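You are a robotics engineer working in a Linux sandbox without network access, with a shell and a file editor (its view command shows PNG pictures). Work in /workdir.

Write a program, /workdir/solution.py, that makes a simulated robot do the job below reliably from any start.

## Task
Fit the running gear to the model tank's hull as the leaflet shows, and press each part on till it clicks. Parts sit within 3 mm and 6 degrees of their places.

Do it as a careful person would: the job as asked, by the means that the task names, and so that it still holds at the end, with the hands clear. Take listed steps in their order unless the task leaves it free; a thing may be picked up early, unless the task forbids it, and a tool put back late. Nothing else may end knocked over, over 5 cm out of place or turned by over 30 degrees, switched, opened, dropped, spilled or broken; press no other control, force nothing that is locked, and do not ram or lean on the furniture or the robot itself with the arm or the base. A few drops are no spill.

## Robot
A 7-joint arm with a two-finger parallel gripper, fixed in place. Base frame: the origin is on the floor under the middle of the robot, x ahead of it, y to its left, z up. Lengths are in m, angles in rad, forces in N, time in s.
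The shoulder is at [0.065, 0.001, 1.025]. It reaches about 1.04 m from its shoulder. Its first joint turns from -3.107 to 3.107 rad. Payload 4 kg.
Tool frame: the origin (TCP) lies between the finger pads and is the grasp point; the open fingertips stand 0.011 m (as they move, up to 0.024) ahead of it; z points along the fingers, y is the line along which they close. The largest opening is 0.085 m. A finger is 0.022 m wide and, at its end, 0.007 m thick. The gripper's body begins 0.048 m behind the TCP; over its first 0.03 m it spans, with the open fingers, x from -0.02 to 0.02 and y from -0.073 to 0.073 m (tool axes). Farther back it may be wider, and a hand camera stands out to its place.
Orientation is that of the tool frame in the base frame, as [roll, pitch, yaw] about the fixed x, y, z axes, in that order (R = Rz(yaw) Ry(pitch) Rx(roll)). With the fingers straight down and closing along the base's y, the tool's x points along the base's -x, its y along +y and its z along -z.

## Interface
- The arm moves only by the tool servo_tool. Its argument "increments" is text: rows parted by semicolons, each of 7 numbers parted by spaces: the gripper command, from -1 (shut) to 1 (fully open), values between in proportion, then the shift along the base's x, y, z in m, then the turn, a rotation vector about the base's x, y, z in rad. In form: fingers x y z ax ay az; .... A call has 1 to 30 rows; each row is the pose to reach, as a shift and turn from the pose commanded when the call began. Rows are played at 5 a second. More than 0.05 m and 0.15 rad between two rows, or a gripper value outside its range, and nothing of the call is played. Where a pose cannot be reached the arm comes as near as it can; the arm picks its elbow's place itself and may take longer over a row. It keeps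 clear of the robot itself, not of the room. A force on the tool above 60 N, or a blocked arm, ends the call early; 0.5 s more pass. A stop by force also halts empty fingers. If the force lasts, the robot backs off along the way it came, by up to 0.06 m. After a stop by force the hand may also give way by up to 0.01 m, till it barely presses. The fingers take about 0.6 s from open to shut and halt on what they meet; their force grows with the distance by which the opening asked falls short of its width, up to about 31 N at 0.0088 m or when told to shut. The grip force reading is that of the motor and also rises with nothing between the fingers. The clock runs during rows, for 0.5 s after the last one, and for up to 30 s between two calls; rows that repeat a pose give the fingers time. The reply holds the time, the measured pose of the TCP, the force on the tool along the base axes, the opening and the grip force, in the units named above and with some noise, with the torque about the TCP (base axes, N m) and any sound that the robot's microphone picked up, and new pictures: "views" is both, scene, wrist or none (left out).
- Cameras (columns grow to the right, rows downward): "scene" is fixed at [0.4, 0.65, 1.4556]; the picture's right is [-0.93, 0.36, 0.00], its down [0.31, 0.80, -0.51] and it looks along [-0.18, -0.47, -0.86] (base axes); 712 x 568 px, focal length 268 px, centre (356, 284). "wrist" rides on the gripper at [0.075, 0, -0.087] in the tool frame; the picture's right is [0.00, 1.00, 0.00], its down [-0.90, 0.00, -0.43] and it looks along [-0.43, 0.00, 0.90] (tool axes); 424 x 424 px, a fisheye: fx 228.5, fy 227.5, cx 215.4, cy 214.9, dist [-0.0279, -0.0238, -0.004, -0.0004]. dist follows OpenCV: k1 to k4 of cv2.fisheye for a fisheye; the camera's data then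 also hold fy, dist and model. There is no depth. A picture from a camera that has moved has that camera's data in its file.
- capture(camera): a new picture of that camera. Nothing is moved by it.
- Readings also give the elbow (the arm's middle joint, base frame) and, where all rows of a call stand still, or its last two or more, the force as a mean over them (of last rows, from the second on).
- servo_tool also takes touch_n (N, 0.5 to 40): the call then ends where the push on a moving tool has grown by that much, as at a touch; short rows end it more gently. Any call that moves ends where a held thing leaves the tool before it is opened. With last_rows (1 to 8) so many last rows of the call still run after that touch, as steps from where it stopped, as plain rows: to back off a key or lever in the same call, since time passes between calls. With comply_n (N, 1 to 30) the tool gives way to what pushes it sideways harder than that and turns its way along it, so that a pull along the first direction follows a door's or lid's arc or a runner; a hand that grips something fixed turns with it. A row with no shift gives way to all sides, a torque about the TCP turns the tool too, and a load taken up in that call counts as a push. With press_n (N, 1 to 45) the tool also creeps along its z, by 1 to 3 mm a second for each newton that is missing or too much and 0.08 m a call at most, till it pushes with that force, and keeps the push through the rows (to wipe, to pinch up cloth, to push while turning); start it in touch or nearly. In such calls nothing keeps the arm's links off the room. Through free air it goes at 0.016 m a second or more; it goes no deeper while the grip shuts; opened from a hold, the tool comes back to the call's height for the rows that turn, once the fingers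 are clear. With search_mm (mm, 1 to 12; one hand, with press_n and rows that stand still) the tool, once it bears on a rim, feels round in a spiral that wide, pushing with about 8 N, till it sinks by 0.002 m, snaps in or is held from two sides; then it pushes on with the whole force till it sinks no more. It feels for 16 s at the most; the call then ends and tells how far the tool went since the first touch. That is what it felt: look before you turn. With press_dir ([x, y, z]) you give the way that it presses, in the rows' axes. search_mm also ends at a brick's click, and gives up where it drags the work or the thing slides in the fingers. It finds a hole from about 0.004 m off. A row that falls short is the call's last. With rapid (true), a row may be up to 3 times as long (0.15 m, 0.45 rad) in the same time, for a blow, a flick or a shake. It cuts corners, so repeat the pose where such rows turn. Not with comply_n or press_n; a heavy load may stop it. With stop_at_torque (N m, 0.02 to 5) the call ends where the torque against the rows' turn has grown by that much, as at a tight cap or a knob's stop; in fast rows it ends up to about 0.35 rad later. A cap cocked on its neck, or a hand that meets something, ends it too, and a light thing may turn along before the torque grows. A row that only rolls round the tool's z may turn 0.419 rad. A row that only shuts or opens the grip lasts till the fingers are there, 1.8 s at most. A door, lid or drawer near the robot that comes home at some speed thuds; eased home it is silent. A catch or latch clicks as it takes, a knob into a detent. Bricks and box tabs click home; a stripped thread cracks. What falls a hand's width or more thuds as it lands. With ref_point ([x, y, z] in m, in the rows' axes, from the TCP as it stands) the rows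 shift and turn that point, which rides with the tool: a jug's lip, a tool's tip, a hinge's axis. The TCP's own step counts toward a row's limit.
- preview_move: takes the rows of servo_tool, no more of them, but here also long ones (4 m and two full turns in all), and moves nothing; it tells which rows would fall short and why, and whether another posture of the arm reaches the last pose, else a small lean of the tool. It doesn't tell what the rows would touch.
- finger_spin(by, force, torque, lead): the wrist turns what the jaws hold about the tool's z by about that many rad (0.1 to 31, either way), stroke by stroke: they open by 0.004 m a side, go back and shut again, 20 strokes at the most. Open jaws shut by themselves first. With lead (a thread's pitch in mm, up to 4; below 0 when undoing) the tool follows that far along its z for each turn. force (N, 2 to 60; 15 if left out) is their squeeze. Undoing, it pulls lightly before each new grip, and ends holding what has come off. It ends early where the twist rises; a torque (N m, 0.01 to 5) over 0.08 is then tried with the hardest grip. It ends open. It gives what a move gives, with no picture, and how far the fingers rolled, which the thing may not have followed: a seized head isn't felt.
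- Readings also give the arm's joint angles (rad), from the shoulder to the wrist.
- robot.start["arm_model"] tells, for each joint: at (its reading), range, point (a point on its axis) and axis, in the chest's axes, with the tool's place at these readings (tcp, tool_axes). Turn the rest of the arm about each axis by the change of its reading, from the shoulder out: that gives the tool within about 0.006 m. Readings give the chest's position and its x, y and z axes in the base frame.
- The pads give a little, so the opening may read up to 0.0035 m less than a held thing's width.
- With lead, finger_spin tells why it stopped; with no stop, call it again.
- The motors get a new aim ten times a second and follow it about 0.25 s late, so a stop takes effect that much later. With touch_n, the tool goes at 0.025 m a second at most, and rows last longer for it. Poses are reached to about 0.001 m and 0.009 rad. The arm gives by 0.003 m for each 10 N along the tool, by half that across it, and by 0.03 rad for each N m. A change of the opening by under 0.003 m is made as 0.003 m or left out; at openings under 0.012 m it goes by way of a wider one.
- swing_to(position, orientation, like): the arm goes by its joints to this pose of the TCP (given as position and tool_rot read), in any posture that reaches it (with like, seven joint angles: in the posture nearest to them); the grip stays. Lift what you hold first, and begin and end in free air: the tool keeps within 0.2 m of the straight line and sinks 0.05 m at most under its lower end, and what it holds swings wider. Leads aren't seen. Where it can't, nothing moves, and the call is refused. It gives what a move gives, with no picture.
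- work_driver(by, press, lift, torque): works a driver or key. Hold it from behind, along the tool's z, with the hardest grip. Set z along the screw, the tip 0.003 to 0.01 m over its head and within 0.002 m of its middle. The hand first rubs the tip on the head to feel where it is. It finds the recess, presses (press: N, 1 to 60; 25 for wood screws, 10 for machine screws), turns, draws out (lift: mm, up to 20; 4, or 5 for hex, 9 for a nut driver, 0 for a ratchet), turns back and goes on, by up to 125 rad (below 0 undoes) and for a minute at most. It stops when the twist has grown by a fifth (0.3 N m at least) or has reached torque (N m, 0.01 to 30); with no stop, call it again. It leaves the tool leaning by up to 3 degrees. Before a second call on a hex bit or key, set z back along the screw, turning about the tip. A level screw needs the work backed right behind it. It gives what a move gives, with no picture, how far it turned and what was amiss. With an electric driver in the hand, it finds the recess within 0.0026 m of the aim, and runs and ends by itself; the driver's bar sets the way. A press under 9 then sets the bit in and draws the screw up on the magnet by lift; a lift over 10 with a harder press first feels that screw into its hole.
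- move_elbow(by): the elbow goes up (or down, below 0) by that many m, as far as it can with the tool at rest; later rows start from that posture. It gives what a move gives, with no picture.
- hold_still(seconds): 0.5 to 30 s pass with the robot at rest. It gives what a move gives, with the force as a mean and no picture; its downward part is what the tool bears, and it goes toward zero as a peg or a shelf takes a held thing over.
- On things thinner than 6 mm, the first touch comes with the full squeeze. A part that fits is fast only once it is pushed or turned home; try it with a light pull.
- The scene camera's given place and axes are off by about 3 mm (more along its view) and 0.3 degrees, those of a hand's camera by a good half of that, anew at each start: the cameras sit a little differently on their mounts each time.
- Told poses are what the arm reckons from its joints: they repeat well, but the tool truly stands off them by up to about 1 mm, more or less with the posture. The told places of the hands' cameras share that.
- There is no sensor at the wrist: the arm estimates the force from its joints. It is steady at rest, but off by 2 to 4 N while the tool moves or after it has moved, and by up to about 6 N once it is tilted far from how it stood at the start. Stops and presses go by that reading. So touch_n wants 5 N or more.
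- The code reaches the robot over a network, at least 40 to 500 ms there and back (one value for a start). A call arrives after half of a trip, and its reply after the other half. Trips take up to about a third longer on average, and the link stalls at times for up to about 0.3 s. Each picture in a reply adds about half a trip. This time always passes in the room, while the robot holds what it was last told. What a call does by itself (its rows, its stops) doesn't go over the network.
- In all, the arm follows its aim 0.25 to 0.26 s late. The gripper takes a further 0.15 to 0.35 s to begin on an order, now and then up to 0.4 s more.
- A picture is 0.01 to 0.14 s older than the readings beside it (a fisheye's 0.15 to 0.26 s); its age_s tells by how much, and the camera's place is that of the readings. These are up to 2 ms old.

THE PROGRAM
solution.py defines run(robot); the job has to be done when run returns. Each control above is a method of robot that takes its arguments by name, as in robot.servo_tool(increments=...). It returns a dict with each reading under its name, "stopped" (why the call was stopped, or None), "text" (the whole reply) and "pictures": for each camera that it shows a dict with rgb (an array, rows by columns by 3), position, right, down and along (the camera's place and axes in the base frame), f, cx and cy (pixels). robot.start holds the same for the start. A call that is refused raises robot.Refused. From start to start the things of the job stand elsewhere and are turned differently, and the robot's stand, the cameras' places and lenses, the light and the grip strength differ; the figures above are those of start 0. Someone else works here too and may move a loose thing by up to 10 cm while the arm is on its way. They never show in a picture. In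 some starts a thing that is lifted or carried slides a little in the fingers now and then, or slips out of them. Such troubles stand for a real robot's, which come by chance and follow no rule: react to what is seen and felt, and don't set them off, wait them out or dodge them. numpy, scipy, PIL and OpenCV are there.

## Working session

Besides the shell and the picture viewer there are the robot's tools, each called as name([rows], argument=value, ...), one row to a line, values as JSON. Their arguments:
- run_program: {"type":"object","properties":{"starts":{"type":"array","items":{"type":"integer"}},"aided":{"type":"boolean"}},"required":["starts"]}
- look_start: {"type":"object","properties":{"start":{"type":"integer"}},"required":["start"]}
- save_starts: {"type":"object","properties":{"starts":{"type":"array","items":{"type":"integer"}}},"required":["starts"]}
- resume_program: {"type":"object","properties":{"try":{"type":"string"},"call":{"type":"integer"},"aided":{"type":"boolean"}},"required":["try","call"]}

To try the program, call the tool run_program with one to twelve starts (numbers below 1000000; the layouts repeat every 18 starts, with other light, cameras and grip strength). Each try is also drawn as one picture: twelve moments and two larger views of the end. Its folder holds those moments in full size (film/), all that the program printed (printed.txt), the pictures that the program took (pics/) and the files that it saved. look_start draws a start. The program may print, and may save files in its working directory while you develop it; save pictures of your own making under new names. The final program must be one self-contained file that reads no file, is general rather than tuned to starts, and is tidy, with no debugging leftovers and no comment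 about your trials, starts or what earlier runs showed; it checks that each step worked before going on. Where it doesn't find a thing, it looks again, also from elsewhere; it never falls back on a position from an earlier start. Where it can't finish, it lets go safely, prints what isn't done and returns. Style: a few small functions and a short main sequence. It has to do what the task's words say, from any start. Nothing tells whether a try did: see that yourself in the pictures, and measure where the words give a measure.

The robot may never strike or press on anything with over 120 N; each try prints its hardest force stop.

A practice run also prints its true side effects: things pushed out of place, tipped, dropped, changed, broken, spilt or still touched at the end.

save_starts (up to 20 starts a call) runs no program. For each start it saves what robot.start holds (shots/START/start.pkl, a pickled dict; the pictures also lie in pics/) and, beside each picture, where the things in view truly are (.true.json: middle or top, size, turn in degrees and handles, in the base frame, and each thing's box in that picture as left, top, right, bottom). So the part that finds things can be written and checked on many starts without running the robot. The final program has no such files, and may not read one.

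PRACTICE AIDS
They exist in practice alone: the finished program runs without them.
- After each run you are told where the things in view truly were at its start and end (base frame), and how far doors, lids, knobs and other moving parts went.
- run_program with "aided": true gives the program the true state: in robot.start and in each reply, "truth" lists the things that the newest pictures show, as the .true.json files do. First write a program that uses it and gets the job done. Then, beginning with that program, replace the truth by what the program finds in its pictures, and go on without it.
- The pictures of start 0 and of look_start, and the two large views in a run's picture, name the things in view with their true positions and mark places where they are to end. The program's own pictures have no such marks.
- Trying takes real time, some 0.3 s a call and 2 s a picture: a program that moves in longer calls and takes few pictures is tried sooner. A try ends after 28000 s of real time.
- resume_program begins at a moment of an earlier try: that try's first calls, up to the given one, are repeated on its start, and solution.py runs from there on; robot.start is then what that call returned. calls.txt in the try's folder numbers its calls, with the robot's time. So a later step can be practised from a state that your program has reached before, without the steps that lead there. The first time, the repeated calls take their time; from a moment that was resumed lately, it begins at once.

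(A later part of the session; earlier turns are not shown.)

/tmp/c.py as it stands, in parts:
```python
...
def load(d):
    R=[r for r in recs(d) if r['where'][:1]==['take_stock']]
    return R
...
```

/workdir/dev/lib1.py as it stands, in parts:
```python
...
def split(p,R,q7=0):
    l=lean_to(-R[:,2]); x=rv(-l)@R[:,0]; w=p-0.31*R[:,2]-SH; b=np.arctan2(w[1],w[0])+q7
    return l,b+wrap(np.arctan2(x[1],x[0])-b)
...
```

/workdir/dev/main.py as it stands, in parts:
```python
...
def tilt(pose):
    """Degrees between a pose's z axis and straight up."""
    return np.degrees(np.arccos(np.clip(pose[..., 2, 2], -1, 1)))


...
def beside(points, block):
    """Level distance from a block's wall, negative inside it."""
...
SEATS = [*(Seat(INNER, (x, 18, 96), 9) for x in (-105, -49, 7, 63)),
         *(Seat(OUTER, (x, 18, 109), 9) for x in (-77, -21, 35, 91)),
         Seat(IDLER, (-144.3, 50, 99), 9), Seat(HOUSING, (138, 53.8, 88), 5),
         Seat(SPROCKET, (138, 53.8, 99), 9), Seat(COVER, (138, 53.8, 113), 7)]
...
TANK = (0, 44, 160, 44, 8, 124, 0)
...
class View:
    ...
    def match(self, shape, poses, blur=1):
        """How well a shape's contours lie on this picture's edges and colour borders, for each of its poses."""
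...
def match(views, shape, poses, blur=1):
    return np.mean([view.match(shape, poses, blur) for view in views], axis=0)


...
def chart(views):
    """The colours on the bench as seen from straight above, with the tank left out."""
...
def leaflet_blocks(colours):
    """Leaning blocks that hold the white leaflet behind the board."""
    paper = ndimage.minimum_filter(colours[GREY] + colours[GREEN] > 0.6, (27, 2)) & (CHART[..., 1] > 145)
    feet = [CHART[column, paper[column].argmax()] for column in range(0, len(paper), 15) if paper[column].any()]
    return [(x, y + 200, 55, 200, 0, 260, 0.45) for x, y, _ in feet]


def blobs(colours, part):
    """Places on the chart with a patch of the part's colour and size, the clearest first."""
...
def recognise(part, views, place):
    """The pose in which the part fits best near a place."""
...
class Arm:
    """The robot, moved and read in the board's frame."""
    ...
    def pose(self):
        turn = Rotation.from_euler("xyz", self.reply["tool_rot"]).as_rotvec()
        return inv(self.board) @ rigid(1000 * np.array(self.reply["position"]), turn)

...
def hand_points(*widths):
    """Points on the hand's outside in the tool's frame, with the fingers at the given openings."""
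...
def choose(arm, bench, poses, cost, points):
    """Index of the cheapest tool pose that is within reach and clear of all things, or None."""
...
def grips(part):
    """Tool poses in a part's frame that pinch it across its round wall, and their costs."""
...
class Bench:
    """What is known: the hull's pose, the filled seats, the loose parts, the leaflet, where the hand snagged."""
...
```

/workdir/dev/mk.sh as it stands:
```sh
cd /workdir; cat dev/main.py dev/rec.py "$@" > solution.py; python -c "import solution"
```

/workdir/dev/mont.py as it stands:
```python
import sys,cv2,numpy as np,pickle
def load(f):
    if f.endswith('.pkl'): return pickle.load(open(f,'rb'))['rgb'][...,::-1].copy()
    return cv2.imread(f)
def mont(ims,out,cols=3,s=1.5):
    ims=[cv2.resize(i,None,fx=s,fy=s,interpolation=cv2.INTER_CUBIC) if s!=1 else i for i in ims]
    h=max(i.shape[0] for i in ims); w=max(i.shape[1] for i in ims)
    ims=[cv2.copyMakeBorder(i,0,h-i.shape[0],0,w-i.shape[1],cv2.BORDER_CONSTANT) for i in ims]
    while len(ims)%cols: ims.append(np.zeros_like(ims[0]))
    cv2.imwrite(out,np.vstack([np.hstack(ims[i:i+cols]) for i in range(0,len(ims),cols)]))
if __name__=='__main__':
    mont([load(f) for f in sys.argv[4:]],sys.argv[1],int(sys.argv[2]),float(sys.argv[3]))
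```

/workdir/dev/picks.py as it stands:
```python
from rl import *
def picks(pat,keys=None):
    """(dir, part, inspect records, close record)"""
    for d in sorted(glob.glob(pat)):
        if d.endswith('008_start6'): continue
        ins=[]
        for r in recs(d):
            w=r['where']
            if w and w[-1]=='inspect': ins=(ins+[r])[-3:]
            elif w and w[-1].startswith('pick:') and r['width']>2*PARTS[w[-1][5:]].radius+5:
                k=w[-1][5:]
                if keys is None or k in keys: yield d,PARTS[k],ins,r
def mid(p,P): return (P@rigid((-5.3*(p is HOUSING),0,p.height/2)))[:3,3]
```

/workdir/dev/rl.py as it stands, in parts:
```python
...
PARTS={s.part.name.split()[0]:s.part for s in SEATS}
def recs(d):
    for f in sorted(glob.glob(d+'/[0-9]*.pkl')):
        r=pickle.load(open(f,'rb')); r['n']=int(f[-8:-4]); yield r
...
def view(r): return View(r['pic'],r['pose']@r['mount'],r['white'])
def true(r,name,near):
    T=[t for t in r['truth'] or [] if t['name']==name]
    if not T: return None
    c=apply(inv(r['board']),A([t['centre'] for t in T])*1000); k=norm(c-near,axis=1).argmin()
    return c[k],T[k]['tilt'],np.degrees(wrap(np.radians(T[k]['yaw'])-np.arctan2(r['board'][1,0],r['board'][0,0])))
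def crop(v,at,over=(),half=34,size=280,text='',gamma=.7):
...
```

run_program(starts=[0,1,3,4,5,6,7,8,13,16,17,38], aided=true)

```text
start 0: the program ran to its end; ended at 583 s after 327 calls; force stops 0; side effects: tk cap on the floor; picture: runs/018_start0/film.png
truly, at the start (base frame, m): inner road wheel middle [0.299, 0.61, 0.763], turned -45.0 degrees; outer road wheel middle [0.634, 0.33, 0.759], turned 175.0 degrees; inner road wheel middle [0.251, 0.67, 0.763], turned -45.0 degrees; outer road wheel middle [0.537, 0.141, 0.759], turned -120.0 degrees; inner road wheel middle [0.243, 0.554, 0.763], turned -45.0 degrees; outer road wheel middle [0.472, 0.207, 0.759], turned 176.0 degrees; inner road wheel middle [0.194, 0.613, 0.763], turned -45.0 degrees; outer road wheel middle [0.711, 0.276, 0.759], turned -121.0 degrees; idler wheel middle [0.144, 0.544, 0.757], turned 110.0 degrees; final drive housing middle [0.56, 0.215, 0.764], turned 138.0 degrees; drive sprocket middle [0.341, 0.402, 0.761], turned 42.0 degrees; sprocket hub cover middle [0.317, 0.339, 0.757], turned 113.0 degrees
truly, at the end (base frame, m): inner road wheel middle [0.385, 0.454, 0.852], turned -63.0 degrees; outer road wheel middle [0.444, 0.395, 0.868], turned 135.0 degrees; inner road wheel middle [0.345, 0.494, 0.852], turned -45.0 degrees; outer road wheel middle [0.405, 0.434, 0.868], turned -105.0 degrees; inner road wheel middle [0.424, 0.414, 0.852], turned -110.0 degrees; outer road wheel middle [0.387, 0.354, 0.759], turned -33.0 degrees; inner road wheel middle [0.464, 0.375, 0.852], turned -55.0 degrees; outer road wheel middle [0.365, 0.474, 0.868], turned -111.0 degrees; idler wheel middle [0.376, 0.529, 0.849], turned -110.0 degrees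; drive sprocket middle [0.387, 0.387, 0.772], turned 38.0 degrees; tank hull middle [0.439, 0.439, 0.809], turned -45.0 degrees; tank project board middle [0.407, 0.407, 0.752], turned -45.0 degrees

start 1: the program ran to its end; ended at 388 s after 209 calls; force stops 0; side effects: tk wheel7 on the floor; picture: runs/018_start1/film.png
truly, at the start (base frame, m): inner road wheel middle [0.193, 0.575, 0.763], turned -45.0 degrees; outer road wheel middle [0.525, 0.282, 0.763], turned -66.0 degrees; inner road wheel middle [0.145, 0.634, 0.763], turned -45.0 degrees; outer road wheel middle [0.603, 0.251, 0.759], turned -21.0 degrees; inner road wheel middle [0.136, 0.518, 0.763], turned -45.0 degrees; outer road wheel middle [0.374, 0.166, 0.759], turned -1.0 degrees; inner road wheel middle [0.088, 0.578, 0.763], turned -45.0 degrees; outer road wheel middle [0.441, 0.098, 0.759], turned 24.0 degrees; idler wheel middle [0.2, 0.689, 0.752], turned -66.0 degrees; final drive housing middle [0.033, 0.449, 0.761], turned 122.0 degrees; drive sprocket middle [0.236, 0.267, 0.761], turned -137.0 degrees; sprocket hub cover middle [0.443, 0.182, 0.757], turned -42.0 degrees; tank hull middle [0.333, 0.404, 0.809], turned -45.0 degrees; tank project board middle [0.301, 0.371, 0.752], turned -45.0 degrees
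truly, at the end (base frame, m): inner road wheel middle [0.279, 0.419, 0.852], turned -54.0 degrees; outer road wheel middle [0.495, 0.302, 0.759], turned -47.0 degrees; inner road wheel middle [0.239, 0.458, 0.852], turned -56.0 degrees; outer road wheel middle [0.508, 0.458, 0.748], turned 116.0 degrees; inner road wheel middle [0.338, 0.39, 0.852], turned -41.0 degrees; outer road wheel middle [0.374, 0.166, 0.759], turned -1.0 degrees; inner road wheel middle [0.181, 0.495, 0.756], turned -45.0 degrees; outer road wheel middle [0.368, -1.18, 0.003], turned -9.0 degrees; idler wheel middle [0.2, 0.689, 0.752], turned -66.0 degrees; final drive housing middle [0.033, 0.449, 0.761], turned 122.0 degrees; drive sprocket middle [0.236, 0.267, 0.761], turned -137.0 degrees; sprocket hub cover middle [0.443, 0.182, 0.757], turned -42.0 degrees; tank hull middle [0.333, 0.404, 0.809], turned -45.0 degrees; tank project board middle [0.301, 0.371, 0.752], turned -45.0 degrees
truly, parts that move: brown carton left bottom flap turns from 90 (shut) to 0 (open) degrees: 0 at the start, 0 to 0 on the way, 0 at the end; brown carton front bottom flap turns from 90 (shut) to 0 (open) degrees: 0 at the start, 0 to 0 on the way, 0 at the end; brown carton left wall turns from 90 (shut) to 0 (open) degrees: 2 at the start, 2 to 2 on the way, 2 at the end

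start 3: the program ran to its end; ended at 509 s after 286 calls; force stops 0; side effects: none; picture: runs/018_start3/film.png
truly, at the start (base frame, m): inner road wheel middle [0.228, 0.54, 0.763], turned -45.0 degrees; outer road wheel middle [0.54, 0.228, 0.766], turned -45.0 degrees; inner road wheel middle [0.18, 0.599, 0.763], turned -45.0 degrees; outer road wheel middle [0.514, 0.034, 0.756], turned -107.0 degrees; inner road wheel middle [0.172, 0.483, 0.763], turned -45.0 degrees; outer road wheel middle [0.291, 0.195, 0.759], turned -136.0 degrees; inner road wheel middle [0.124, 0.542, 0.763], turned -45.0 degrees; outer road wheel middle [0.648, 0.209, 0.759], turned -7.0 degrees; idler wheel middle [0.218, 0.648, 0.757], turned -108.0 degrees; final drive housing middle [0.291, 0.294, 0.761], turned -20.0 degrees; drive sprocket middle [0.167, 0.33, 0.761], turned 82.0 degrees; sprocket hub cover middle [0.58, 0.132, 0.757], turned 90.0 degrees; tank hull middle [0.368, 0.368, 0.809], turned -45.0 degrees; tank project board middle [0.336, 0.336, 0.752], turned -45.0 degrees
truly, at the end (base frame, m): inner road wheel middle [0.314, 0.383, 0.852], turned -55.0 degrees; outer road wheel middle [0.334, 0.364, 0.868], turned -35.0 degrees; inner road wheel middle [0.275, 0.423, 0.852], turned -95.0 degrees; outer road wheel middle [0.413, 0.284, 0.868], turned -89.0 degrees; inner road wheel middle [0.354, 0.344, 0.852], turned -105.0 degrees; outer road wheel middle [0.374, 0.324, 0.868], turned -105.0 degrees; inner road wheel middle [0.393, 0.304, 0.852], turned -55.0 degrees; outer road wheel middle [0.294, 0.403, 0.868], turned -2.0 degrees; idler wheel middle [0.245, 0.501, 0.757], turned 150.0 degrees; final drive housing middle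 [0.245, 0.357, 0.761], turned -18.0 degrees; drive sprocket middle [0.367, 0.22, 0.761], turned 28.0 degrees; tank hull middle [0.369, 0.369, 0.809], turned -45.0 degrees; tank project board middle [0.336, 0.336, 0.752], turned -45.0 degrees
truly, parts that move: brown carton left bottom flap turns from 90 (shut) to 0 (open) degrees: 0 at the start, 0 to 0 on the way, 0 at the end; brown carton left wall turns from 90 (shut) to 0 (open) degrees: 2 at the start, 2 to 2 on the way, 2 at the end

start 4: the program ran to its end; ended at 554 s after 298 calls; force stops 0; side effects: none; picture: runs/018_start4/film.png
truly, at the start (base frame, m): inner road wheel middle [0.228, 0.54, 0.763], turned -45.0 degrees; outer road wheel middle [0.54, 0.228, 0.766], turned -45.0 degrees; inner road wheel middle [0.18, 0.599, 0.763], turned -45.0 degrees; outer road wheel middle [0.514, 0.033, 0.756], turned -17.0 degrees; inner road wheel middle [0.172, 0.483, 0.763], turned -45.0 degrees; outer road wheel middle [0.312, 0.276, 0.759], turned 85.0 degrees; inner road wheel middle [0.124, 0.542, 0.763], turned -45.0 degrees; outer road wheel middle [0.571, 0.111, 0.759], turned -150.0 degrees; idler wheel middle [0.327, 0.139, 0.755], turned -50.0 degrees; final drive housing middle [0.131, 0.4, 0.761], turned -86.0 degrees; drive sprocket middle [0.423, 0.113, 0.761], turned -120.0 degrees; sprocket hub cover middle [0.213, 0.265, 0.757], turned 178.0 degrees; tank hull middle [0.368, 0.368, 0.809], turned -45.0 degrees; tank project board middle [0.336, 0.336, 0.752], turned -45.0 degrees
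truly, at the end (base frame, m): inner road wheel middle [0.314, 0.383, 0.852], turned -55.0 degrees; outer road wheel middle [0.294, 0.403, 0.868], turned -30.0 degrees; inner road wheel middle [0.275, 0.423, 0.852], turned -55.0 degrees; outer road wheel middle [0.413, 0.284, 0.868], turned -48.0 degrees; inner road wheel middle [0.354, 0.344, 0.852], turned -101.0 degrees; outer road wheel middle [0.334, 0.364, 0.868], turned 145.0 degrees; inner road wheel middle [0.393, 0.304, 0.852], turned -55.0 degrees; outer road wheel middle [0.374, 0.324, 0.868], turned -145.0 degrees; idler wheel middle [0.293, 0.46, 0.845], turned 171.0 degrees; final drive housing middle [0.389, 0.457, 0.767], turned 88.0 degrees; drive sprocket middle [0.519, 0.324, 0.766], turned -83.0 degrees; sprocket hub cover middle [0.354, 0.244, 0.757], turned 60.0 degrees; tank hull middle [0.369, 0.369, 0.809], turned -45.0 degrees; tank project board middle [0.336, 0.336, 0.752], turned -45.0 degrees
truly, parts that move: brown carton left bottom flap turns from 90 (shut) to 0 (open) degrees: 0 at the start, 0 to 0 on the way, 0 at the end; brown carton left wall turns from 90 (shut) to 0 (open) degrees: 2 at the start, 2 to 2 on the way, 2 at the end; brown carton front bottom flap turns from 90 (shut) to 0 (open) degrees: 0 at the start, 0 to 0 on the way, 0 at the end; brown carton left top flap turns from 90 (shut) to 0 (open) degrees: 0 at the start, 0 to 0 on the way, 0 at the end

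start 5: the program ran to its end; ended at 436 s after 245 calls; force stops 0; side effects: none; picture: runs/018_start5/film.png
truly, at the start (base frame, m): inner road wheel middle [0.228, 0.54, 0.763], turned -45.0 degrees; outer road wheel middle [0.559, 0.327, 0.755], turned -29.0 degrees; inner road wheel middle [0.18, 0.599, 0.763], turned -45.0 degrees; outer road wheel middle [0.476, 0.037, 0.759], turned -149.0 degrees; inner road wheel middle [0.172, 0.483, 0.763], turned -45.0 degrees; outer road wheel middle [0.424, 0.115, 0.759], turned -16.0 degrees; inner road wheel middle [0.124, 0.542, 0.763], turned -45.0 degrees; outer road wheel middle [0.639, 0.15, 0.755], turned 62.0 degrees; idler wheel middle [0.066, 0.506, 0.757], turned 81.0 degrees; final drive housing middle [0.397, 0.186, 0.764], turned 155.0 degrees; drive sprocket middle [0.312, 0.244, 0.768], turned -45.0 degrees; sprocket hub cover middle [0.503, 0.095, 0.757], turned -118.0 degrees; tank hull middle [0.368, 0.368, 0.809], turned -45.0 degrees; tank project board middle [0.336, 0.336, 0.752], turned -45.0 degrees; tank leaflet middle [0.654, 0.494, 0.873], turned -57.0 degrees
truly, at the end (base frame, m): inner road wheel middle [0.314, 0.383, 0.852], turned -55.0 degrees; outer road wheel middle [0.546, 0.407, 0.748], turned -19.0 degrees; inner road wheel middle [0.275, 0.423, 0.852], turned -55.0 degrees; outer road wheel middle [0.294, 0.403, 0.868], turned -139.0 degrees; inner road wheel middle [0.354, 0.344, 0.852], turned -106.0 degrees; outer road wheel middle [0.326, 0.373, 0.872], turned -14.0 degrees; inner road wheel middle [0.393, 0.304, 0.852], turned -55.0 degrees; outer road wheel middle [0.401, 0.301, 0.871], turned 58.0 degrees; idler wheel middle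 [0.169, 0.537, 0.757], turned 20.0 degrees; final drive housing middle [0.297, 0.462, 0.849], turned 156.0 degrees; drive sprocket middle [0.312, 0.244, 0.768], turned -45.0 degrees; sprocket hub cover middle [0.503, 0.096, 0.757], turned -118.0 degrees; tank hull middle [0.369, 0.369, 0.809], turned -45.0 degrees; tank project board middle [0.336, 0.336, 0.752], turned -45.0 degrees
truly, parts that move: brown carton left bottom flap turns from 90 (shut) to 0 (open) degrees: 0 at the start, 0 to 0 on the way, 0 at the end; brown carton left wall turns from 90 (shut) to 0 (open) degrees: 2 at the start, 2 to 2 on the way, 2 at the end; brown carton left top flap turns from 90 (shut) to 0 (open) degrees: 0 at the start, 0 to 0 on the way, 0 at the end

start 6: the program ran to its end; ended at 263 s after 149 calls; force stops 0; side effects: none; picture: runs/018_start6/film.png
truly, at the start (base frame, m): inner road wheel middle [0.299, 0.61, 0.763], turned -45.0 degrees; outer road wheel middle [0.64, 0.312, 0.759], turned -154.0 degrees; inner road wheel middle [0.251, 0.67, 0.763], turned -45.0 degrees; outer road wheel middle [0.536, 0.158, 0.759], turned -62.0 degrees; inner road wheel middle [0.243, 0.554, 0.763], turned -45.0 degrees; outer road wheel middle [0.593, 0.21, 0.763], turned 141.0 degrees; inner road wheel middle [0.194, 0.613, 0.763], turned -45.0 degrees; outer road wheel middle [0.687, 0.223, 0.759], turned 123.0 degrees; idler wheel middle [0.463, 0.243, 0.757], turned 99.0 degrees; final drive housing middle [0.109, 0.572, 0.761], turned -121.0 degrees; drive sprocket middle [0.215, 0.412, 0.761], turned 40.0 degrees; sprocket hub cover middle [0.315, 0.436, 0.757], turned 32.0 degrees; tank hull middle [0.439, 0.439, 0.809],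 turned -45.0 degrees; tank project board middle [0.407, 0.407, 0.752], turned -45.0 degrees
truly, at the end (base frame, m): inner road wheel middle [0.279, 0.57, 0.756], turned -161.0 degrees; outer road wheel middle [0.64, 0.312, 0.759], turned -154.0 degrees; inner road wheel middle [0.345, 0.494, 0.853], turned -39.0 degrees; outer road wheel middle [0.29, 0.297, 0.749], turned -75.0 degrees; inner road wheel middle [0.34, 0.414, 0.756], turned -63.0 degrees; outer road wheel middle [0.593, 0.21, 0.763], turned 141.0 degrees; inner road wheel middle [0.445, 0.395, 0.865], turned -35.0 degrees; outer road wheel middle [0.687, 0.223, 0.759], turned 123.0 degrees; idler wheel middle [0.463, 0.243, 0.757], turned 99.0 degrees; final drive housing middle [0.109, 0.572, 0.761], turned -121.0 degrees; drive sprocket middle [0.215, 0.412, 0.761], turned 40.0 degrees; sprocket hub cover middle [0.311, 0.438, 0.757], turned 44.0 degrees; tank hull middle [0.439, 0.439, 0.809], turned -45.0 degrees; tank project board middle [0.407, 0.407, 0.752], turned -45.0 degrees

start 7: the program ran to its end; ended at 444 s after 243 calls; force stops 0; side effects: tk wheel5 on the floor; picture: runs/018_start7/film.png
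truly, at the start (base frame, m): inner road wheel middle [0.264, 0.575, 0.763], turned -45.0 degrees; outer road wheel middle [0.608, 0.315, 0.759], turned 108.0 degrees; inner road wheel middle [0.216, 0.634, 0.763], turned -45.0 degrees; outer road wheel middle [0.544, 0.117, 0.759], turned 26.0 degrees; inner road wheel middle [0.207, 0.518, 0.763], turned -45.0 degrees; outer road wheel middle [0.458, 0.156, 0.759], turned 108.0 degrees; inner road wheel middle [0.159, 0.578, 0.763], turned -45.0 degrees; outer road wheel middle [0.347, 0.177, 0.755], turned -135.0 degrees; idler wheel middle [0.146, 0.428, 0.757], turned -151.0 degrees; final drive housing middle [0.288, 0.241, 0.757], turned -65.0 degrees; drive sprocket middle [0.193, 0.342, 0.759], turned 43.0 degrees; sprocket hub cover middle [0.25, 0.387, 0.757], turned -86.0 degrees; tank hull middle [0.404, 0.404, 0.809], turned -45.0 degrees; tank project board middle [0.371, 0.371, 0.752], turned -45.0 degrees
truly, at the end (base frame, m): inner road wheel middle [0.349, 0.419, 0.852], turned -55.0 degrees; outer road wheel middle [0.483, 0.357, 0.852], turned 102.0 degrees; inner road wheel middle [0.31, 0.458, 0.852], turned -45.0 degrees; outer road wheel middle [0.416, 0.254, 0.759], turned 36.0 degrees; inner road wheel middle [0.389, 0.379, 0.852], turned -107.0 degrees; inner road wheel middle [0.429, 0.339, 0.852], turned -55.0 degrees; outer road wheel middle [0.496, 0.247, 0.759], turned 115.0 degrees; idler wheel middle [0.264, 0.495, 0.757], turned -138.0 degrees; final drive housing middle [0.288, 0.241, 0.757], turned -65.0 degrees; drive sprocket middle [0.193, 0.341, 0.758], turned 44.0 degrees; sprocket hub cover middle [0.25, 0.388, 0.757], turned -86.0 degrees; tank hull middle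 [0.404, 0.404, 0.809], turned -45.0 degrees; tank project board middle [0.371, 0.371, 0.752], turned -45.0 degrees
truly, parts that move: brown carton left bottom flap turns from 90 (shut) to 0 (open) degrees: 0 at the start, 0 to 0 on the way, 0 at the end; brown carton left top flap turns from 90 (shut) to 0 (open) degrees: 0 at the start, 0 to 0 on the way, 0 at the end; brown carton left wall turns from 90 (shut) to 0 (open) degrees: 2 at the start, 2 to 2 on the way, 2 at the end; brown carton front top flap turns from 90 (shut) to 0 (open) degrees: 0 at the start, 0 to 0 on the way, 0 at the end

start 8: the program ran to its end; ended at 317 s after 164 calls; force stops 0; side effects: tk wheel4 on the floor; picture: runs/018_start8/film.png
truly, at the start (base frame, m): inner road wheel middle [0.493, 0.22, 0.763], turned -90.0 degrees; outer road wheel middle [0.493, -0.22, 0.766], turned -90.0 degrees; inner road wheel middle [0.501, 0.296, 0.763], turned -90.0 degrees; outer road wheel middle [0.552, -0.301, 0.759], turned -155.0 degrees; inner road wheel middle [0.413, 0.22, 0.763], turned -90.0 degrees; outer road wheel middle [0.323, -0.104, 0.759], turned 117.0 degrees; inner road wheel middle [0.421, 0.296, 0.763], turned -90.0 degrees; outer road wheel middle [0.397, -0.28, 0.763], turned -109.0 degrees; idler wheel middle [0.296, 0.138, 0.757], turned -151.0 degrees; final drive housing middle [0.315, 0.057, 0.761], turned 89.0 degrees; drive sprocket middle [0.291, -0.173, 0.761], turned 103.0 degrees; sprocket hub cover middle [0.327, -0.273, 0.757], turned -146.0 degrees; tank hull middle [0.471, 0.0, 0.809], turned -90.0 degrees; tank project board middle [0.425, 0.0, 0.752], turned -90.0 degrees
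truly, at the end (base frame, m): inner road wheel middle [0.467, 0.208, 0.76], turned 93.0 degrees; outer road wheel middle [0.493, -0.22, 0.766], turned -90.0 degrees; inner road wheel middle [0.37, 0.111, 0.756], turned -65.0 degrees; outer road wheel middle [0.322, 0.111, 0.759], turned 43.0 degrees; outer road wheel middle [0.322, -0.104, 0.759], turned 117.0 degrees; inner road wheel middle [0.369, -0.12, 0.76], turned 16.0 degrees; outer road wheel middle [0.397, -0.28, 0.763], turned -109.0 degrees; idler wheel middle [0.273, 0.152, 0.753], turned -168.0 degrees; final drive housing middle [0.315, 0.057, 0.761], turned 89.0 degrees; drive sprocket middle [0.291, -0.173, 0.761], turned 103.0 degrees; tank hull middle [0.471, 0.0, 0.809], turned -90.0 degrees; tank project board middle [0.425, 0.0, 0.752], turned -90.0 degrees

start 13: the program ran to its end; ended at 630 s after 309 calls; force stops 0; side effects: none; picture: runs/018_start13/film.png
truly, at the start (base frame, m): inner road wheel middle [0.228, 0.61, 0.763], turned -45.0 degrees; outer road wheel middle [0.514, 0.451, 0.754], turned 113.0 degrees; inner road wheel middle [0.18, 0.67, 0.763], turned -45.0 degrees; outer road wheel middle [0.622, 0.235, 0.759], turned 128.0 degrees; inner road wheel middle [0.172, 0.554, 0.763], turned -45.0 degrees; outer road wheel middle [0.28, 0.327, 0.759], turned -18.0 degrees; inner road wheel middle [0.124, 0.613, 0.763], turned -45.0 degrees; outer road wheel middle [0.358, 0.191, 0.759], turned -90.0 degrees; idler wheel middle [0.076, 0.459, 0.754], turned -140.0 degrees; final drive housing middle [0.155, 0.369, 0.756], turned 108.0 degrees; drive sprocket middle [0.472, 0.163, 0.761], turned 118.0 degrees; sprocket hub cover middle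 [0.52, 0.282, 0.757], turned 35.0 degrees
truly, at the end (base frame, m): inner road wheel middle [0.314, 0.454, 0.852], turned -55.0 degrees; outer road wheel middle [0.413, 0.355, 0.868], turned 61.0 degrees; inner road wheel middle [0.275, 0.494, 0.852], turned -55.0 degrees; outer road wheel middle [0.294, 0.474, 0.868], turned 133.0 degrees; inner road wheel middle [0.354, 0.414, 0.852], turned -55.0 degrees; outer road wheel middle [0.334, 0.434, 0.868], turned -7.0 degrees; inner road wheel middle [0.393, 0.375, 0.852], turned -61.0 degrees; outer road wheel middle [0.374, 0.395, 0.868], turned -64.0 degrees; idler wheel middle [0.341, 0.623, 0.751], turned 34.0 degrees; final drive housing middle [0.268, 0.496, 0.876], turned 121.0 degrees; drive sprocket middle [0.467, 0.273, 0.761], turned 111.0 degrees; tank hull middle [0.369, 0.439, 0.809], turned -45.0 degrees; tank project board middle [0.336, 0.407, 0.752], turned -45.0 degrees
truly, parts that move: brown carton left top flap turns from 90 (shut) to 0 (open) degrees: 0 at the start, 0 to 0 on the way, 0 at the end; brown carton left bottom flap turns from 90 (shut) to 0 (open) degrees: 0 at the start, 0 to 0 on the way, 0 at the end; brown carton left wall turns from 90 (shut) to 0 (open) degrees: 2 at the start, 2 to 2 on the way, 2 at the end; brown carton front bottom flap turns from 90 (shut) to 0 (open) degrees: 0 at the start, 0 to 0 on the way, 0 at the end

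start 16: the program ran to its end; ended at 442 s after 247 calls; force stops 0; side effects: none; picture: runs/018_start16/film.png
truly, at the start (base frame, m): inner road wheel middle [0.593, 0.22, 0.763], turned -90.0 degrees; outer road wheel middle [0.685, -0.128, 0.754], turned -17.0 degrees; inner road wheel middle [0.601, 0.296, 0.763], turned -90.0 degrees; outer road wheel middle [0.402, -0.247, 0.759], turned -66.0 degrees; inner road wheel middle [0.513, 0.22, 0.763], turned -90.0 degrees; outer road wheel middle [0.448, -0.078, 0.759], turned -127.0 degrees; inner road wheel middle [0.521, 0.296, 0.763], turned -90.0 degrees; outer road wheel middle [0.551, -0.224, 0.759], turned 98.0 degrees; idler wheel middle [0.45, 0.337, 0.754], turned 93.0 degrees; final drive housing middle [0.434, 0.213, 0.761], turned -82.0 degrees; drive sprocket middle [0.403, 0.107, 0.761], turned 175.0 degrees; sprocket hub cover middle [0.399, -0.187, 0.757], turned 43.0 degrees; tank hull middle [0.571, 0.0, 0.809], turned -90.0 degrees; tank project board middle [0.525, 0.0, 0.752], turned -90.0 degrees
truly, at the end (base frame, m): inner road wheel middle [0.543, 0.049, 0.852], turned -100.0 degrees; outer road wheel middle [0.579, -0.103, 0.85], turned -11.0 degrees; inner road wheel middle [0.543, 0.105, 0.852], turned -90.0 degrees; outer road wheel middle [0.543, 0.077, 0.868], turned -51.0 degrees; inner road wheel middle [0.543, -0.007, 0.852], turned -155.0 degrees; outer road wheel middle [0.468, -0.104, 0.759], turned -132.0 degrees; inner road wheel middle [0.543, -0.063, 0.852], turned -100.0 degrees; outer road wheel middle [0.542, -0.049, 0.872], turned 100.0 degrees; idler wheel middle [0.577, 0.142, 0.86], turned 88.0 degrees; final drive housing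 middle [0.58, -0.222, 0.759], turned 120.0 degrees; drive sprocket middle [0.403, 0.107, 0.761], turned 175.0 degrees; sprocket hub cover middle [0.399, -0.187, 0.757], turned 43.0 degrees; tank hull middle [0.571, 0.0, 0.809], turned -90.0 degrees; tank project board middle [0.525, 0.0, 0.752], turned -90.0 degrees
truly, parts that move: brown carton left bottom flap turns from 90 (shut) to 0 (open) degrees: 0 at the start, 0 to 0 on the way, 0 at the end

start 17: the program ran to its end; ended at 486 s after 236 calls; force stops 0; side effects: none; picture: runs/018_start17/film.png
truly, at the start (base frame, m): inner road wheel middle [0.228, 0.54, 0.763], turned -45.0 degrees; outer road wheel middle [0.58, 0.286, 0.759], turned 14.0 degrees; inner road wheel middle [0.18, 0.599, 0.763], turned -45.0 degrees; outer road wheel middle [0.587, 0.109, 0.756], turned 134.0 degrees; inner road wheel middle [0.172, 0.483, 0.763], turned -45.0 degrees; outer road wheel middle [0.286, 0.21, 0.759], turned -45.0 degrees; inner road wheel middle [0.124, 0.542, 0.763], turned -45.0 degrees; outer road wheel middle [0.415, 0.148, 0.759], turned 67.0 degrees; idler wheel middle [0.18, 0.409, 0.757], turned -56.0 degrees; final drive housing middle [0.25, 0.278, 0.761], turned -35.0 degrees; drive sprocket middle [0.491, 0.064, 0.761], turned 133.0 degrees; sprocket hub cover middle [0.105, 0.386, 0.757], turned 67.0 degrees; tank hull middle [0.368, 0.368, 0.809], turned -45.0 degrees; tank project board middle [0.336, 0.336, 0.752], turned -45.0 degrees
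truly, at the end (base frame, m): inner road wheel middle [0.314, 0.383, 0.852], turned -55.0 degrees; outer road wheel middle [0.281, 0.405, 0.872], turned 23.0 degrees; inner road wheel middle [0.275, 0.423, 0.852], turned -55.0 degrees; outer road wheel middle [0.462, 0.284, 0.847], turned 34.0 degrees; inner road wheel middle [0.354, 0.344, 0.852], turned -105.0 degrees; outer road wheel middle [0.355, 0.393, 0.856], turned -72.0 degrees; inner road wheel middle [0.393, 0.304, 0.852], turned -55.0 degrees; outer road wheel middle [0.38, 0.298, 0.865], turned 65.0 degrees; idler wheel middle [0.217, 0.409, 0.757], turned -39.0 degrees; final drive housing middle [0.25, 0.278, 0.761], turned -35.0 degrees; drive sprocket middle [0.491, 0.064, 0.761], turned 133.0 degrees; sprocket hub cover middle [0.105, 0.386, 0.757], turned 67.0 degrees; tank hull middle [0.369, 0.368, 0.809], turned -45.0 degrees; tank project board middle [0.336, 0.336, 0.752], turned -45.0 degrees
truly, parts that move: brown carton left wall turns from 90 (shut) to 0 (open) degrees: 2 at the start, 2 to 2 on the way, 2 at the end; brown carton left top flap turns from 90 (shut) to 0 (open) degrees: 0 at the start, 0 to 0 on the way, 0 at the end

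start 38: the program ran to its end; ended at 295 s after 149 calls; force stops 0; side effects: none; picture: runs/018_start38/film.png
truly, at the start (base frame, m): inner road wheel middle [0.693, 0.22, 0.763], turned -90.0 degrees; outer road wheel middle [0.758, -0.216, 0.759], turned 13.0 degrees; inner road wheel middle [0.701, 0.296, 0.763], turned -90.0 degrees; outer road wheel middle [0.7, -0.324, 0.761], turned 93.0 degrees; inner road wheel middle [0.613, 0.22, 0.763], turned -90.0 degrees; outer road wheel middle [0.761, -0.3, 0.759], turned 89.0 degrees; inner road wheel middle [0.621, 0.296, 0.763], turned -90.0 degrees; outer road wheel middle [0.621, -0.296, 0.766], turned -90.0 degrees; idler wheel middle [0.551, 0.079, 0.757], turned -80.0 degrees; final drive housing middle [0.535, 0.283, 0.761], turned 98.0 degrees; drive sprocket middle [0.473, -0.203, 0.757], turned -114.0 degrees; sprocket hub cover middle [0.527, -0.293, 0.757], turned -2.0 degrees; tank hull middle [0.671, 0.0, 0.809], turned -90.0 degrees; tank project board middle [0.625, 0.0, 0.752], turned -90.0 degrees
truly, at the end (base frame, m): inner road wheel middle [0.643, 0.049, 0.853], turned -97.0 degrees; inner road wheel middle [0.575, 0.244, 0.773], turned -122.0 degrees; outer road wheel middle [0.7, -0.324, 0.761], turned 93.0 degrees; inner road wheel middle [0.594, 0.112, 0.763], turned 153.0 degrees; inner road wheel middle [0.556, -0.017, 0.756], turned 172.0 degrees; outer road wheel middle [0.621, -0.296, 0.766], turned -90.0 degrees; idler wheel middle [0.516, 0.081, 0.757], turned -86.0 degrees; final drive housing middle [0.535, 0.283, 0.761], turned 98.0 degrees; drive sprocket middle [0.473, -0.203, 0.757], turned -114.0 degrees; tank hull middle [0.671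, 0.0, 0.809], turned -90.0 degrees; tank project board middle [0.625, 0.0, 0.752], turned -90.0 degrees
truly, parts that move: brown carton left top flap turns from 90 (shut) to 0 (open) degrees: 0 at the start, 0 to 0 on the way, 0 at the end
```

```bash
cd /workdir && sh dev/mk.sh; cat > dev/drops.py <<'EOF'
from rl import *
def drops():
    for d in sorted(glob.glob('/workdir/runs/018_*')):
        R=list(recs(d))
        for name,c,t,yaw,n,k in pickle.load(open(d+'/drops.pk','rb')):
            ins=[r for r in R if r['n']<=n][-3:]
            tr=next((x for x in (true(r,name,c) for r in ins[::-1]) if x and norm(x[0]-c)<30),None)
            if tr and tr[0][2]>-50: yield d[-7:].strip('_'),PARTS[name.split()[0]],tr,ins,k
if __name__=='__main__':
    ims=[]
    for d,p,(c,t,yaw),ins,k in drops():
        kind='TOP' if c[2]>60 else 'near' if beside(c,TANK)<45 else 'free'
        print(d,p.name[:9],c.round(),t,kind,end=' | ')
        if kind!='free' or t>40: ims.append(crop(view(ins[0]),c,half=42,size=190,text='%s %s t%d z%d'%(d[5:],p.name[:5],t,c[2])))
    while len(ims)%7: ims.append(ims[0]*0)
    cv2.imwrite('v/drops.png',np.vstack([np.hstack(ims[i:i+7]) for i in range(0,len(ims),7)]))
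EOF
dev/py dev/drops.py
```

```text
start0 outer roa [ 23. -51.   8.] 0 near | start0 idler whe [-108.   65.   98.] 178 TOP | start0 final dri [162.  32.   8.] 141 near | start0 drive spr [ -0. -27.  21.] 2 near | start1 inner roa [ 13.  40. 101.] 23 TOP | start1 inner roa [-172.    3.    5.] 0 near | start1 outer roa [ 85. 208.  -3.] 0 free | start13 idler whe [-150.  157.   -0.] 161 free | start13 final dri [-112.   15.  125.] 27 TOP | start13 drive spr [187.  -1.  10.] 0 near | start13 sprocket  [177.  56.   6.] 180 near | start16 outer roa [104. -57.   8.] 0 free | start16 outer roa [103.  54.  99.] 6 TOP | start16 idler whe [-142.   52.  109.] 34 TOP | start16 final dri [222.  55.   8.] 141 free | start17 outer roa [-88.  10. 121.] 19 TOP | start17 outer roa [-27.  54. 105.] 27 TOP | start17 outer roa [ 58.   5. 114.] 0 TOP | start17 outer roa [126.  53.  96.] 177 TOP | start17 idler whe [-136.  -32.    6.] 0 near | start3 idler whe [-181.   52.    7.] 180 near | start3 drive spr [104. -61.  11.] 160 free | start3 sprocket  [184.  50.   7.] 0 near | start38 inner roa [-241.  -51.   22.] 90 free | start38 inner roa [-49.  18. 102.] 0 TOP | start38 inner roa [-112.  -31.   12.] 17 near | start38 inner roa [ 17. -69.   5.] 180 free | start38 outer roa [168.  99.   8.] 0 near | start4 idler whe [-119.   57.   94.] 180 TOP | start4 final dri [-49. 123.  16.] 19 near | start4 drive spr [137. 121.  15.] 18 near | start4 sprocket  [ 77. -52.   6.] 180 near | start5 outer roa [-26.  19. 123.] 24 TOP | start5 outer roa [ 99. 198.  -3.] 0 free | start5 idler whe [-260.   24.    6.] 180 free | start5 final dri [-116.   61.   98.] 0 TOP | start6 inner roa [-105.   19.  102.] 0 TOP | start6 inner roa [-208.   24.   13.] 158 near | start6 inner roa [-48. -39.   5.] 180 near | start6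 inner roa [ 35.  19. 114.] 7 TOP | start6 outer roa [  -5. -160.   -2.] 166 free | start7 outer roa [115. -51.   9.] 0 near | start7 outer roa [ 90.  69. 102.] 3 TOP | start7 outer roa [177.   0.   9.] 0 near | start7 idler whe [-163.   12.    7.] 0 near | start8 inner roa [-111.  -54.    5.] 180 free | start8 inner roa [-208.   43.    9.] 170 near | start8 inner roa [120. -55.   9.] 10 free | start8 outer roa [-111. -102.    8.] 177 free | 
```

View /workdir/v/drops.png

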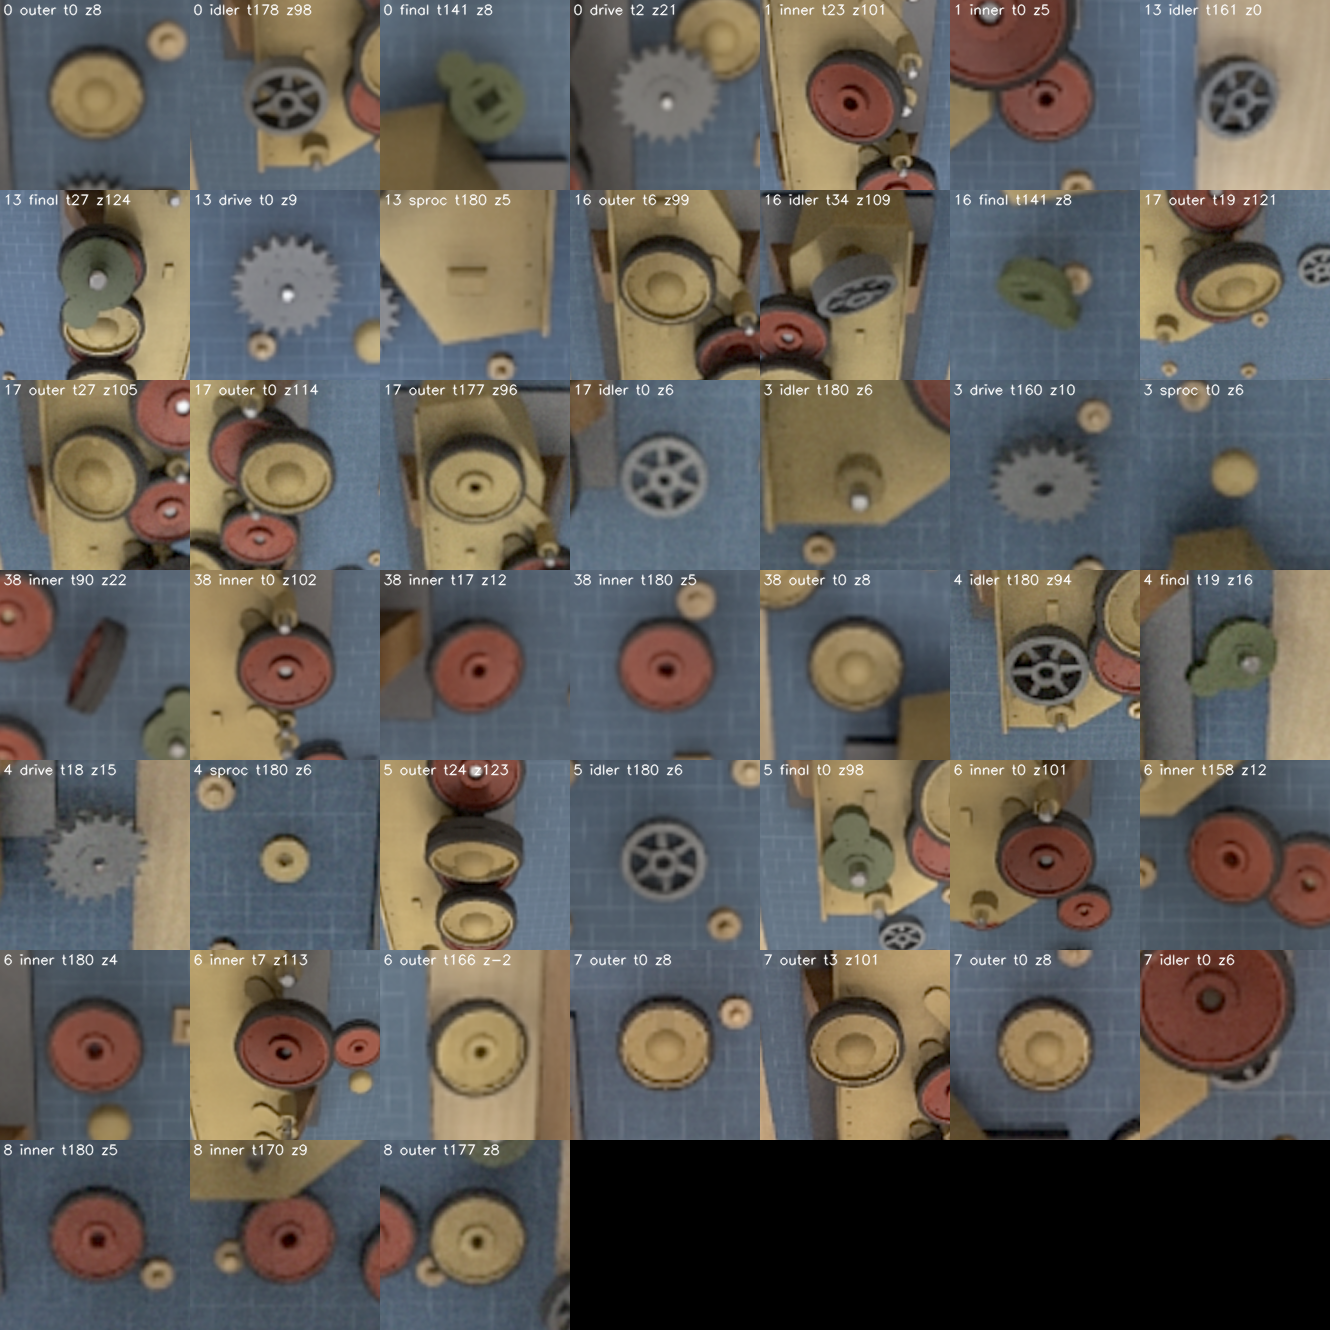

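```bash
cd /workdir && cat >> dev/rl.py <<'EOF'
def fake(r):
    a=Arm.__new__(Arm); a.board=r['board']; P=r['board']@r['pose']
    a.reply=dict(position=P[:3,3]/1000,tool_rot=Rotation.from_matrix(P[:3,:3]).as_euler('xyz')); return a
EOF
cat > /tmp/d.py <<'EOF'
from drops import *
from picks import mid
C={}
for d,p,(c,t,yaw),ins,k in drops():
    if c[2]>60: continue
    if d not in C: C[d]=chart([view(r) for r in list(recs('runs/018_'+d))[-8:]])
    B=blobs(C[d],p); e=[norm(b[:2]-c[:2]) for b in B]; i=int(np.argmin(e)) if B else -1
    found=i>=0 and e[i]<15
    vs=[view(r) for r in ins]; pose=recognise(p,vs,B[i] if found else np.r_[c[:2],8])
    b=Bench(); b.fitted=SEATS[:k]; b.leaflet=leaflet_blocks(C[d]); o,cost=grips(p); j=choose(fake(ins[-1]),b,pose@o,cost,hand_points(2*p.radius,2*p.radius+11))
    print(d[5:],p.name[:5],c.round(),t,'gap%d'%beside(c,TANK),'blob',(i,round(e[i])) if found else None,'err',(mid(p,pose)-c).round(),'t%d'%tilt(pose),'s%.2f'%match(vs,p.shape,pose[None])[0],'grip',None if j is None else (int(cost[j]),int(180-tilt(pose@o[j]))))
EOF
dev/py /tmp/d.py
```

```text
0 outer [ 23. -51.   8.] 0 gap42 blob (0, 2) err [-0. -1. -0.] t0 s0.62 grip (7, 15)
0 final [162.  32.   8.] 141 gap-5 blob (0, 12) err [ 2. -0.  4.] t7 s0.36 grip None
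0 drive [ -0. -27.  21.] 2 gap19 blob (0, 1) err [-1. -1. -3.] t6 s0.48 grip (7, 16)
1 inner [-172.    3.    5.] 0 gap4 blob (0, 2) err [ 0. -0.  0.] t0 s0.72 grip (2, 8)
1 outer [ 85. 208.  -3.] 0 gap112 blob (2, 2) err [0. 1. 0.] t1 s0.69 grip (6, 14)
13 idler [-150.  157.   -0.] 161 gap60 blob (0, 2) err [0. 0. 1.] t18 s0.62 grip (4, 12)
13 drive [187.  -1.  10.] 0 gap18 blob (0, 1) err [-0.  1.  1.] t1 s0.54 grip (0, 1)
13 sproc [177.  56.   6.] 180 gap8 blob (0, 1) err [-2. -1.  4.] t28 s0.55 grip (12, 12)
16 outer [104. -57.   8.] 0 gap48 blob (0, 1) err [-0. -0. -0.] t0 s0.68 grip (0, 3)
16 final [222.  55.   8.] 141 gap53 blob (0, 8) err [ 3. -1.  7.] t20 s0.49 grip (0, 20)
17 idler [-136.  -32.    6.] 0 gap24 blob (0, 0) err [0. 0. 0.] t1 s0.63 grip (2, 7)
3 idler [-181.   52.    7.] 180 gap13 blob (0, 3) err [-0.  0.  1.] t4 s0.51 grip (2, 10)
3 drive [104. -61.  11.] 160 gap52 blob (1, 3) err [-2.  1.  0.] t2 s0.46 grip (0, 2)
3 sproc [184.  50.   7.] 0 gap15 blob (0, 3) err [ 0.  1. -0.] t0 s0.66 grip (1, 0)
38 inner [-241.  -51.   22.] 90 gap87 blob None err [  2.   5. -17.] t0 s0.34 grip (0, 0)
38 inner [-112.  -31.   12.] 17 gap22 blob (1, 2) err [-0. -0. -1.] t14 s0.70 grip (0, 14)
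38 inner [ 17. -69.   5.] 180 gap60 blob (0, 2) err [ 0. -1.  0.] t0 s0.74 grip (2, 9)
38 outer [168.  99.   8.] 0 gap5 blob (3, 1) err [-0. -1. -0.] t0 s0.61 grip (0, 0)
4 final [-49. 123.  16.] 19 gap27 blob (0, 5) err [ 0.  0. -0.] t17 s0.69 grip (0, 17)
4 drive [137. 121.  15.] 18 gap24 blob (0, 1) err [ 0.  1. -4.] t2 s0.41 grip (0, 2)
4 sproc [ 77. -52.   6.] 180 gap44 blob (0, 1) err [-0.  0.  2.] t10 s0.74 grip (9, 19)
5 outer [ 99. 198.  -3.] 0 gap102 blob (0, 1) err [-1.  2.  0.] t1 s0.67 grip (3, 10)
5 idler [-260.   24.    6.] 180 gap91 blob (0, 2) err [-1.  0.  1.] t3 s0.68 grip (0, 3)
6 inner [-208.   24.   13.] 158 gap39 blob (0, 3) err [-0. -0. -0.] t20 s0.71 grip (2, 14)
6 inner [-48. -39.   5.] 180 gap30 blob (1, 5) err [-0.  0.  1.] t0 s0.74 grip (7, 16)
6 outer [  -5. -160.   -2.] 166 gap151 blob (2, 3) err [-0. -2.  5.] t15 s0.66 grip (2, 6)
7 outer [115. -51.   9.] 0 gap43 blob (0, 2) err [-0. -0. -1.] t0 s0.71 grip (0, 0)
7 outer [177.   0.   9.] 0 gap8 blob (1, 1) err [-1.  0. -1.] t0 s0.65 grip (0, 0)
7 idler [-163.   12.    7.] 0 gap-5 blob (1, 9) err [-1. -1.  0.] t1 s0.61 grip (3, 10)
8 inner [-111.  -54.    5.] 180 gap45 blob (1, 2) err [ 0. -1.  0.] t0 s0.75 grip (0, 0)
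8 inner [-208.   43.    9.] 170 gap39 blob (2, 2) err [-0. -1. -1.] t9 s0.74 grip (0, 9)
8 inner [120. -55.   9.] 10 gap47 blob (0, 1) err [-1. -1. -0.] t9 s0.73 grip (0, 7)
8 outer [-111. -102.    8.] 177 gap93 blob (2, 2) err [ 1. -2.  3.] t8 s0.62 grip (0, 7)
```

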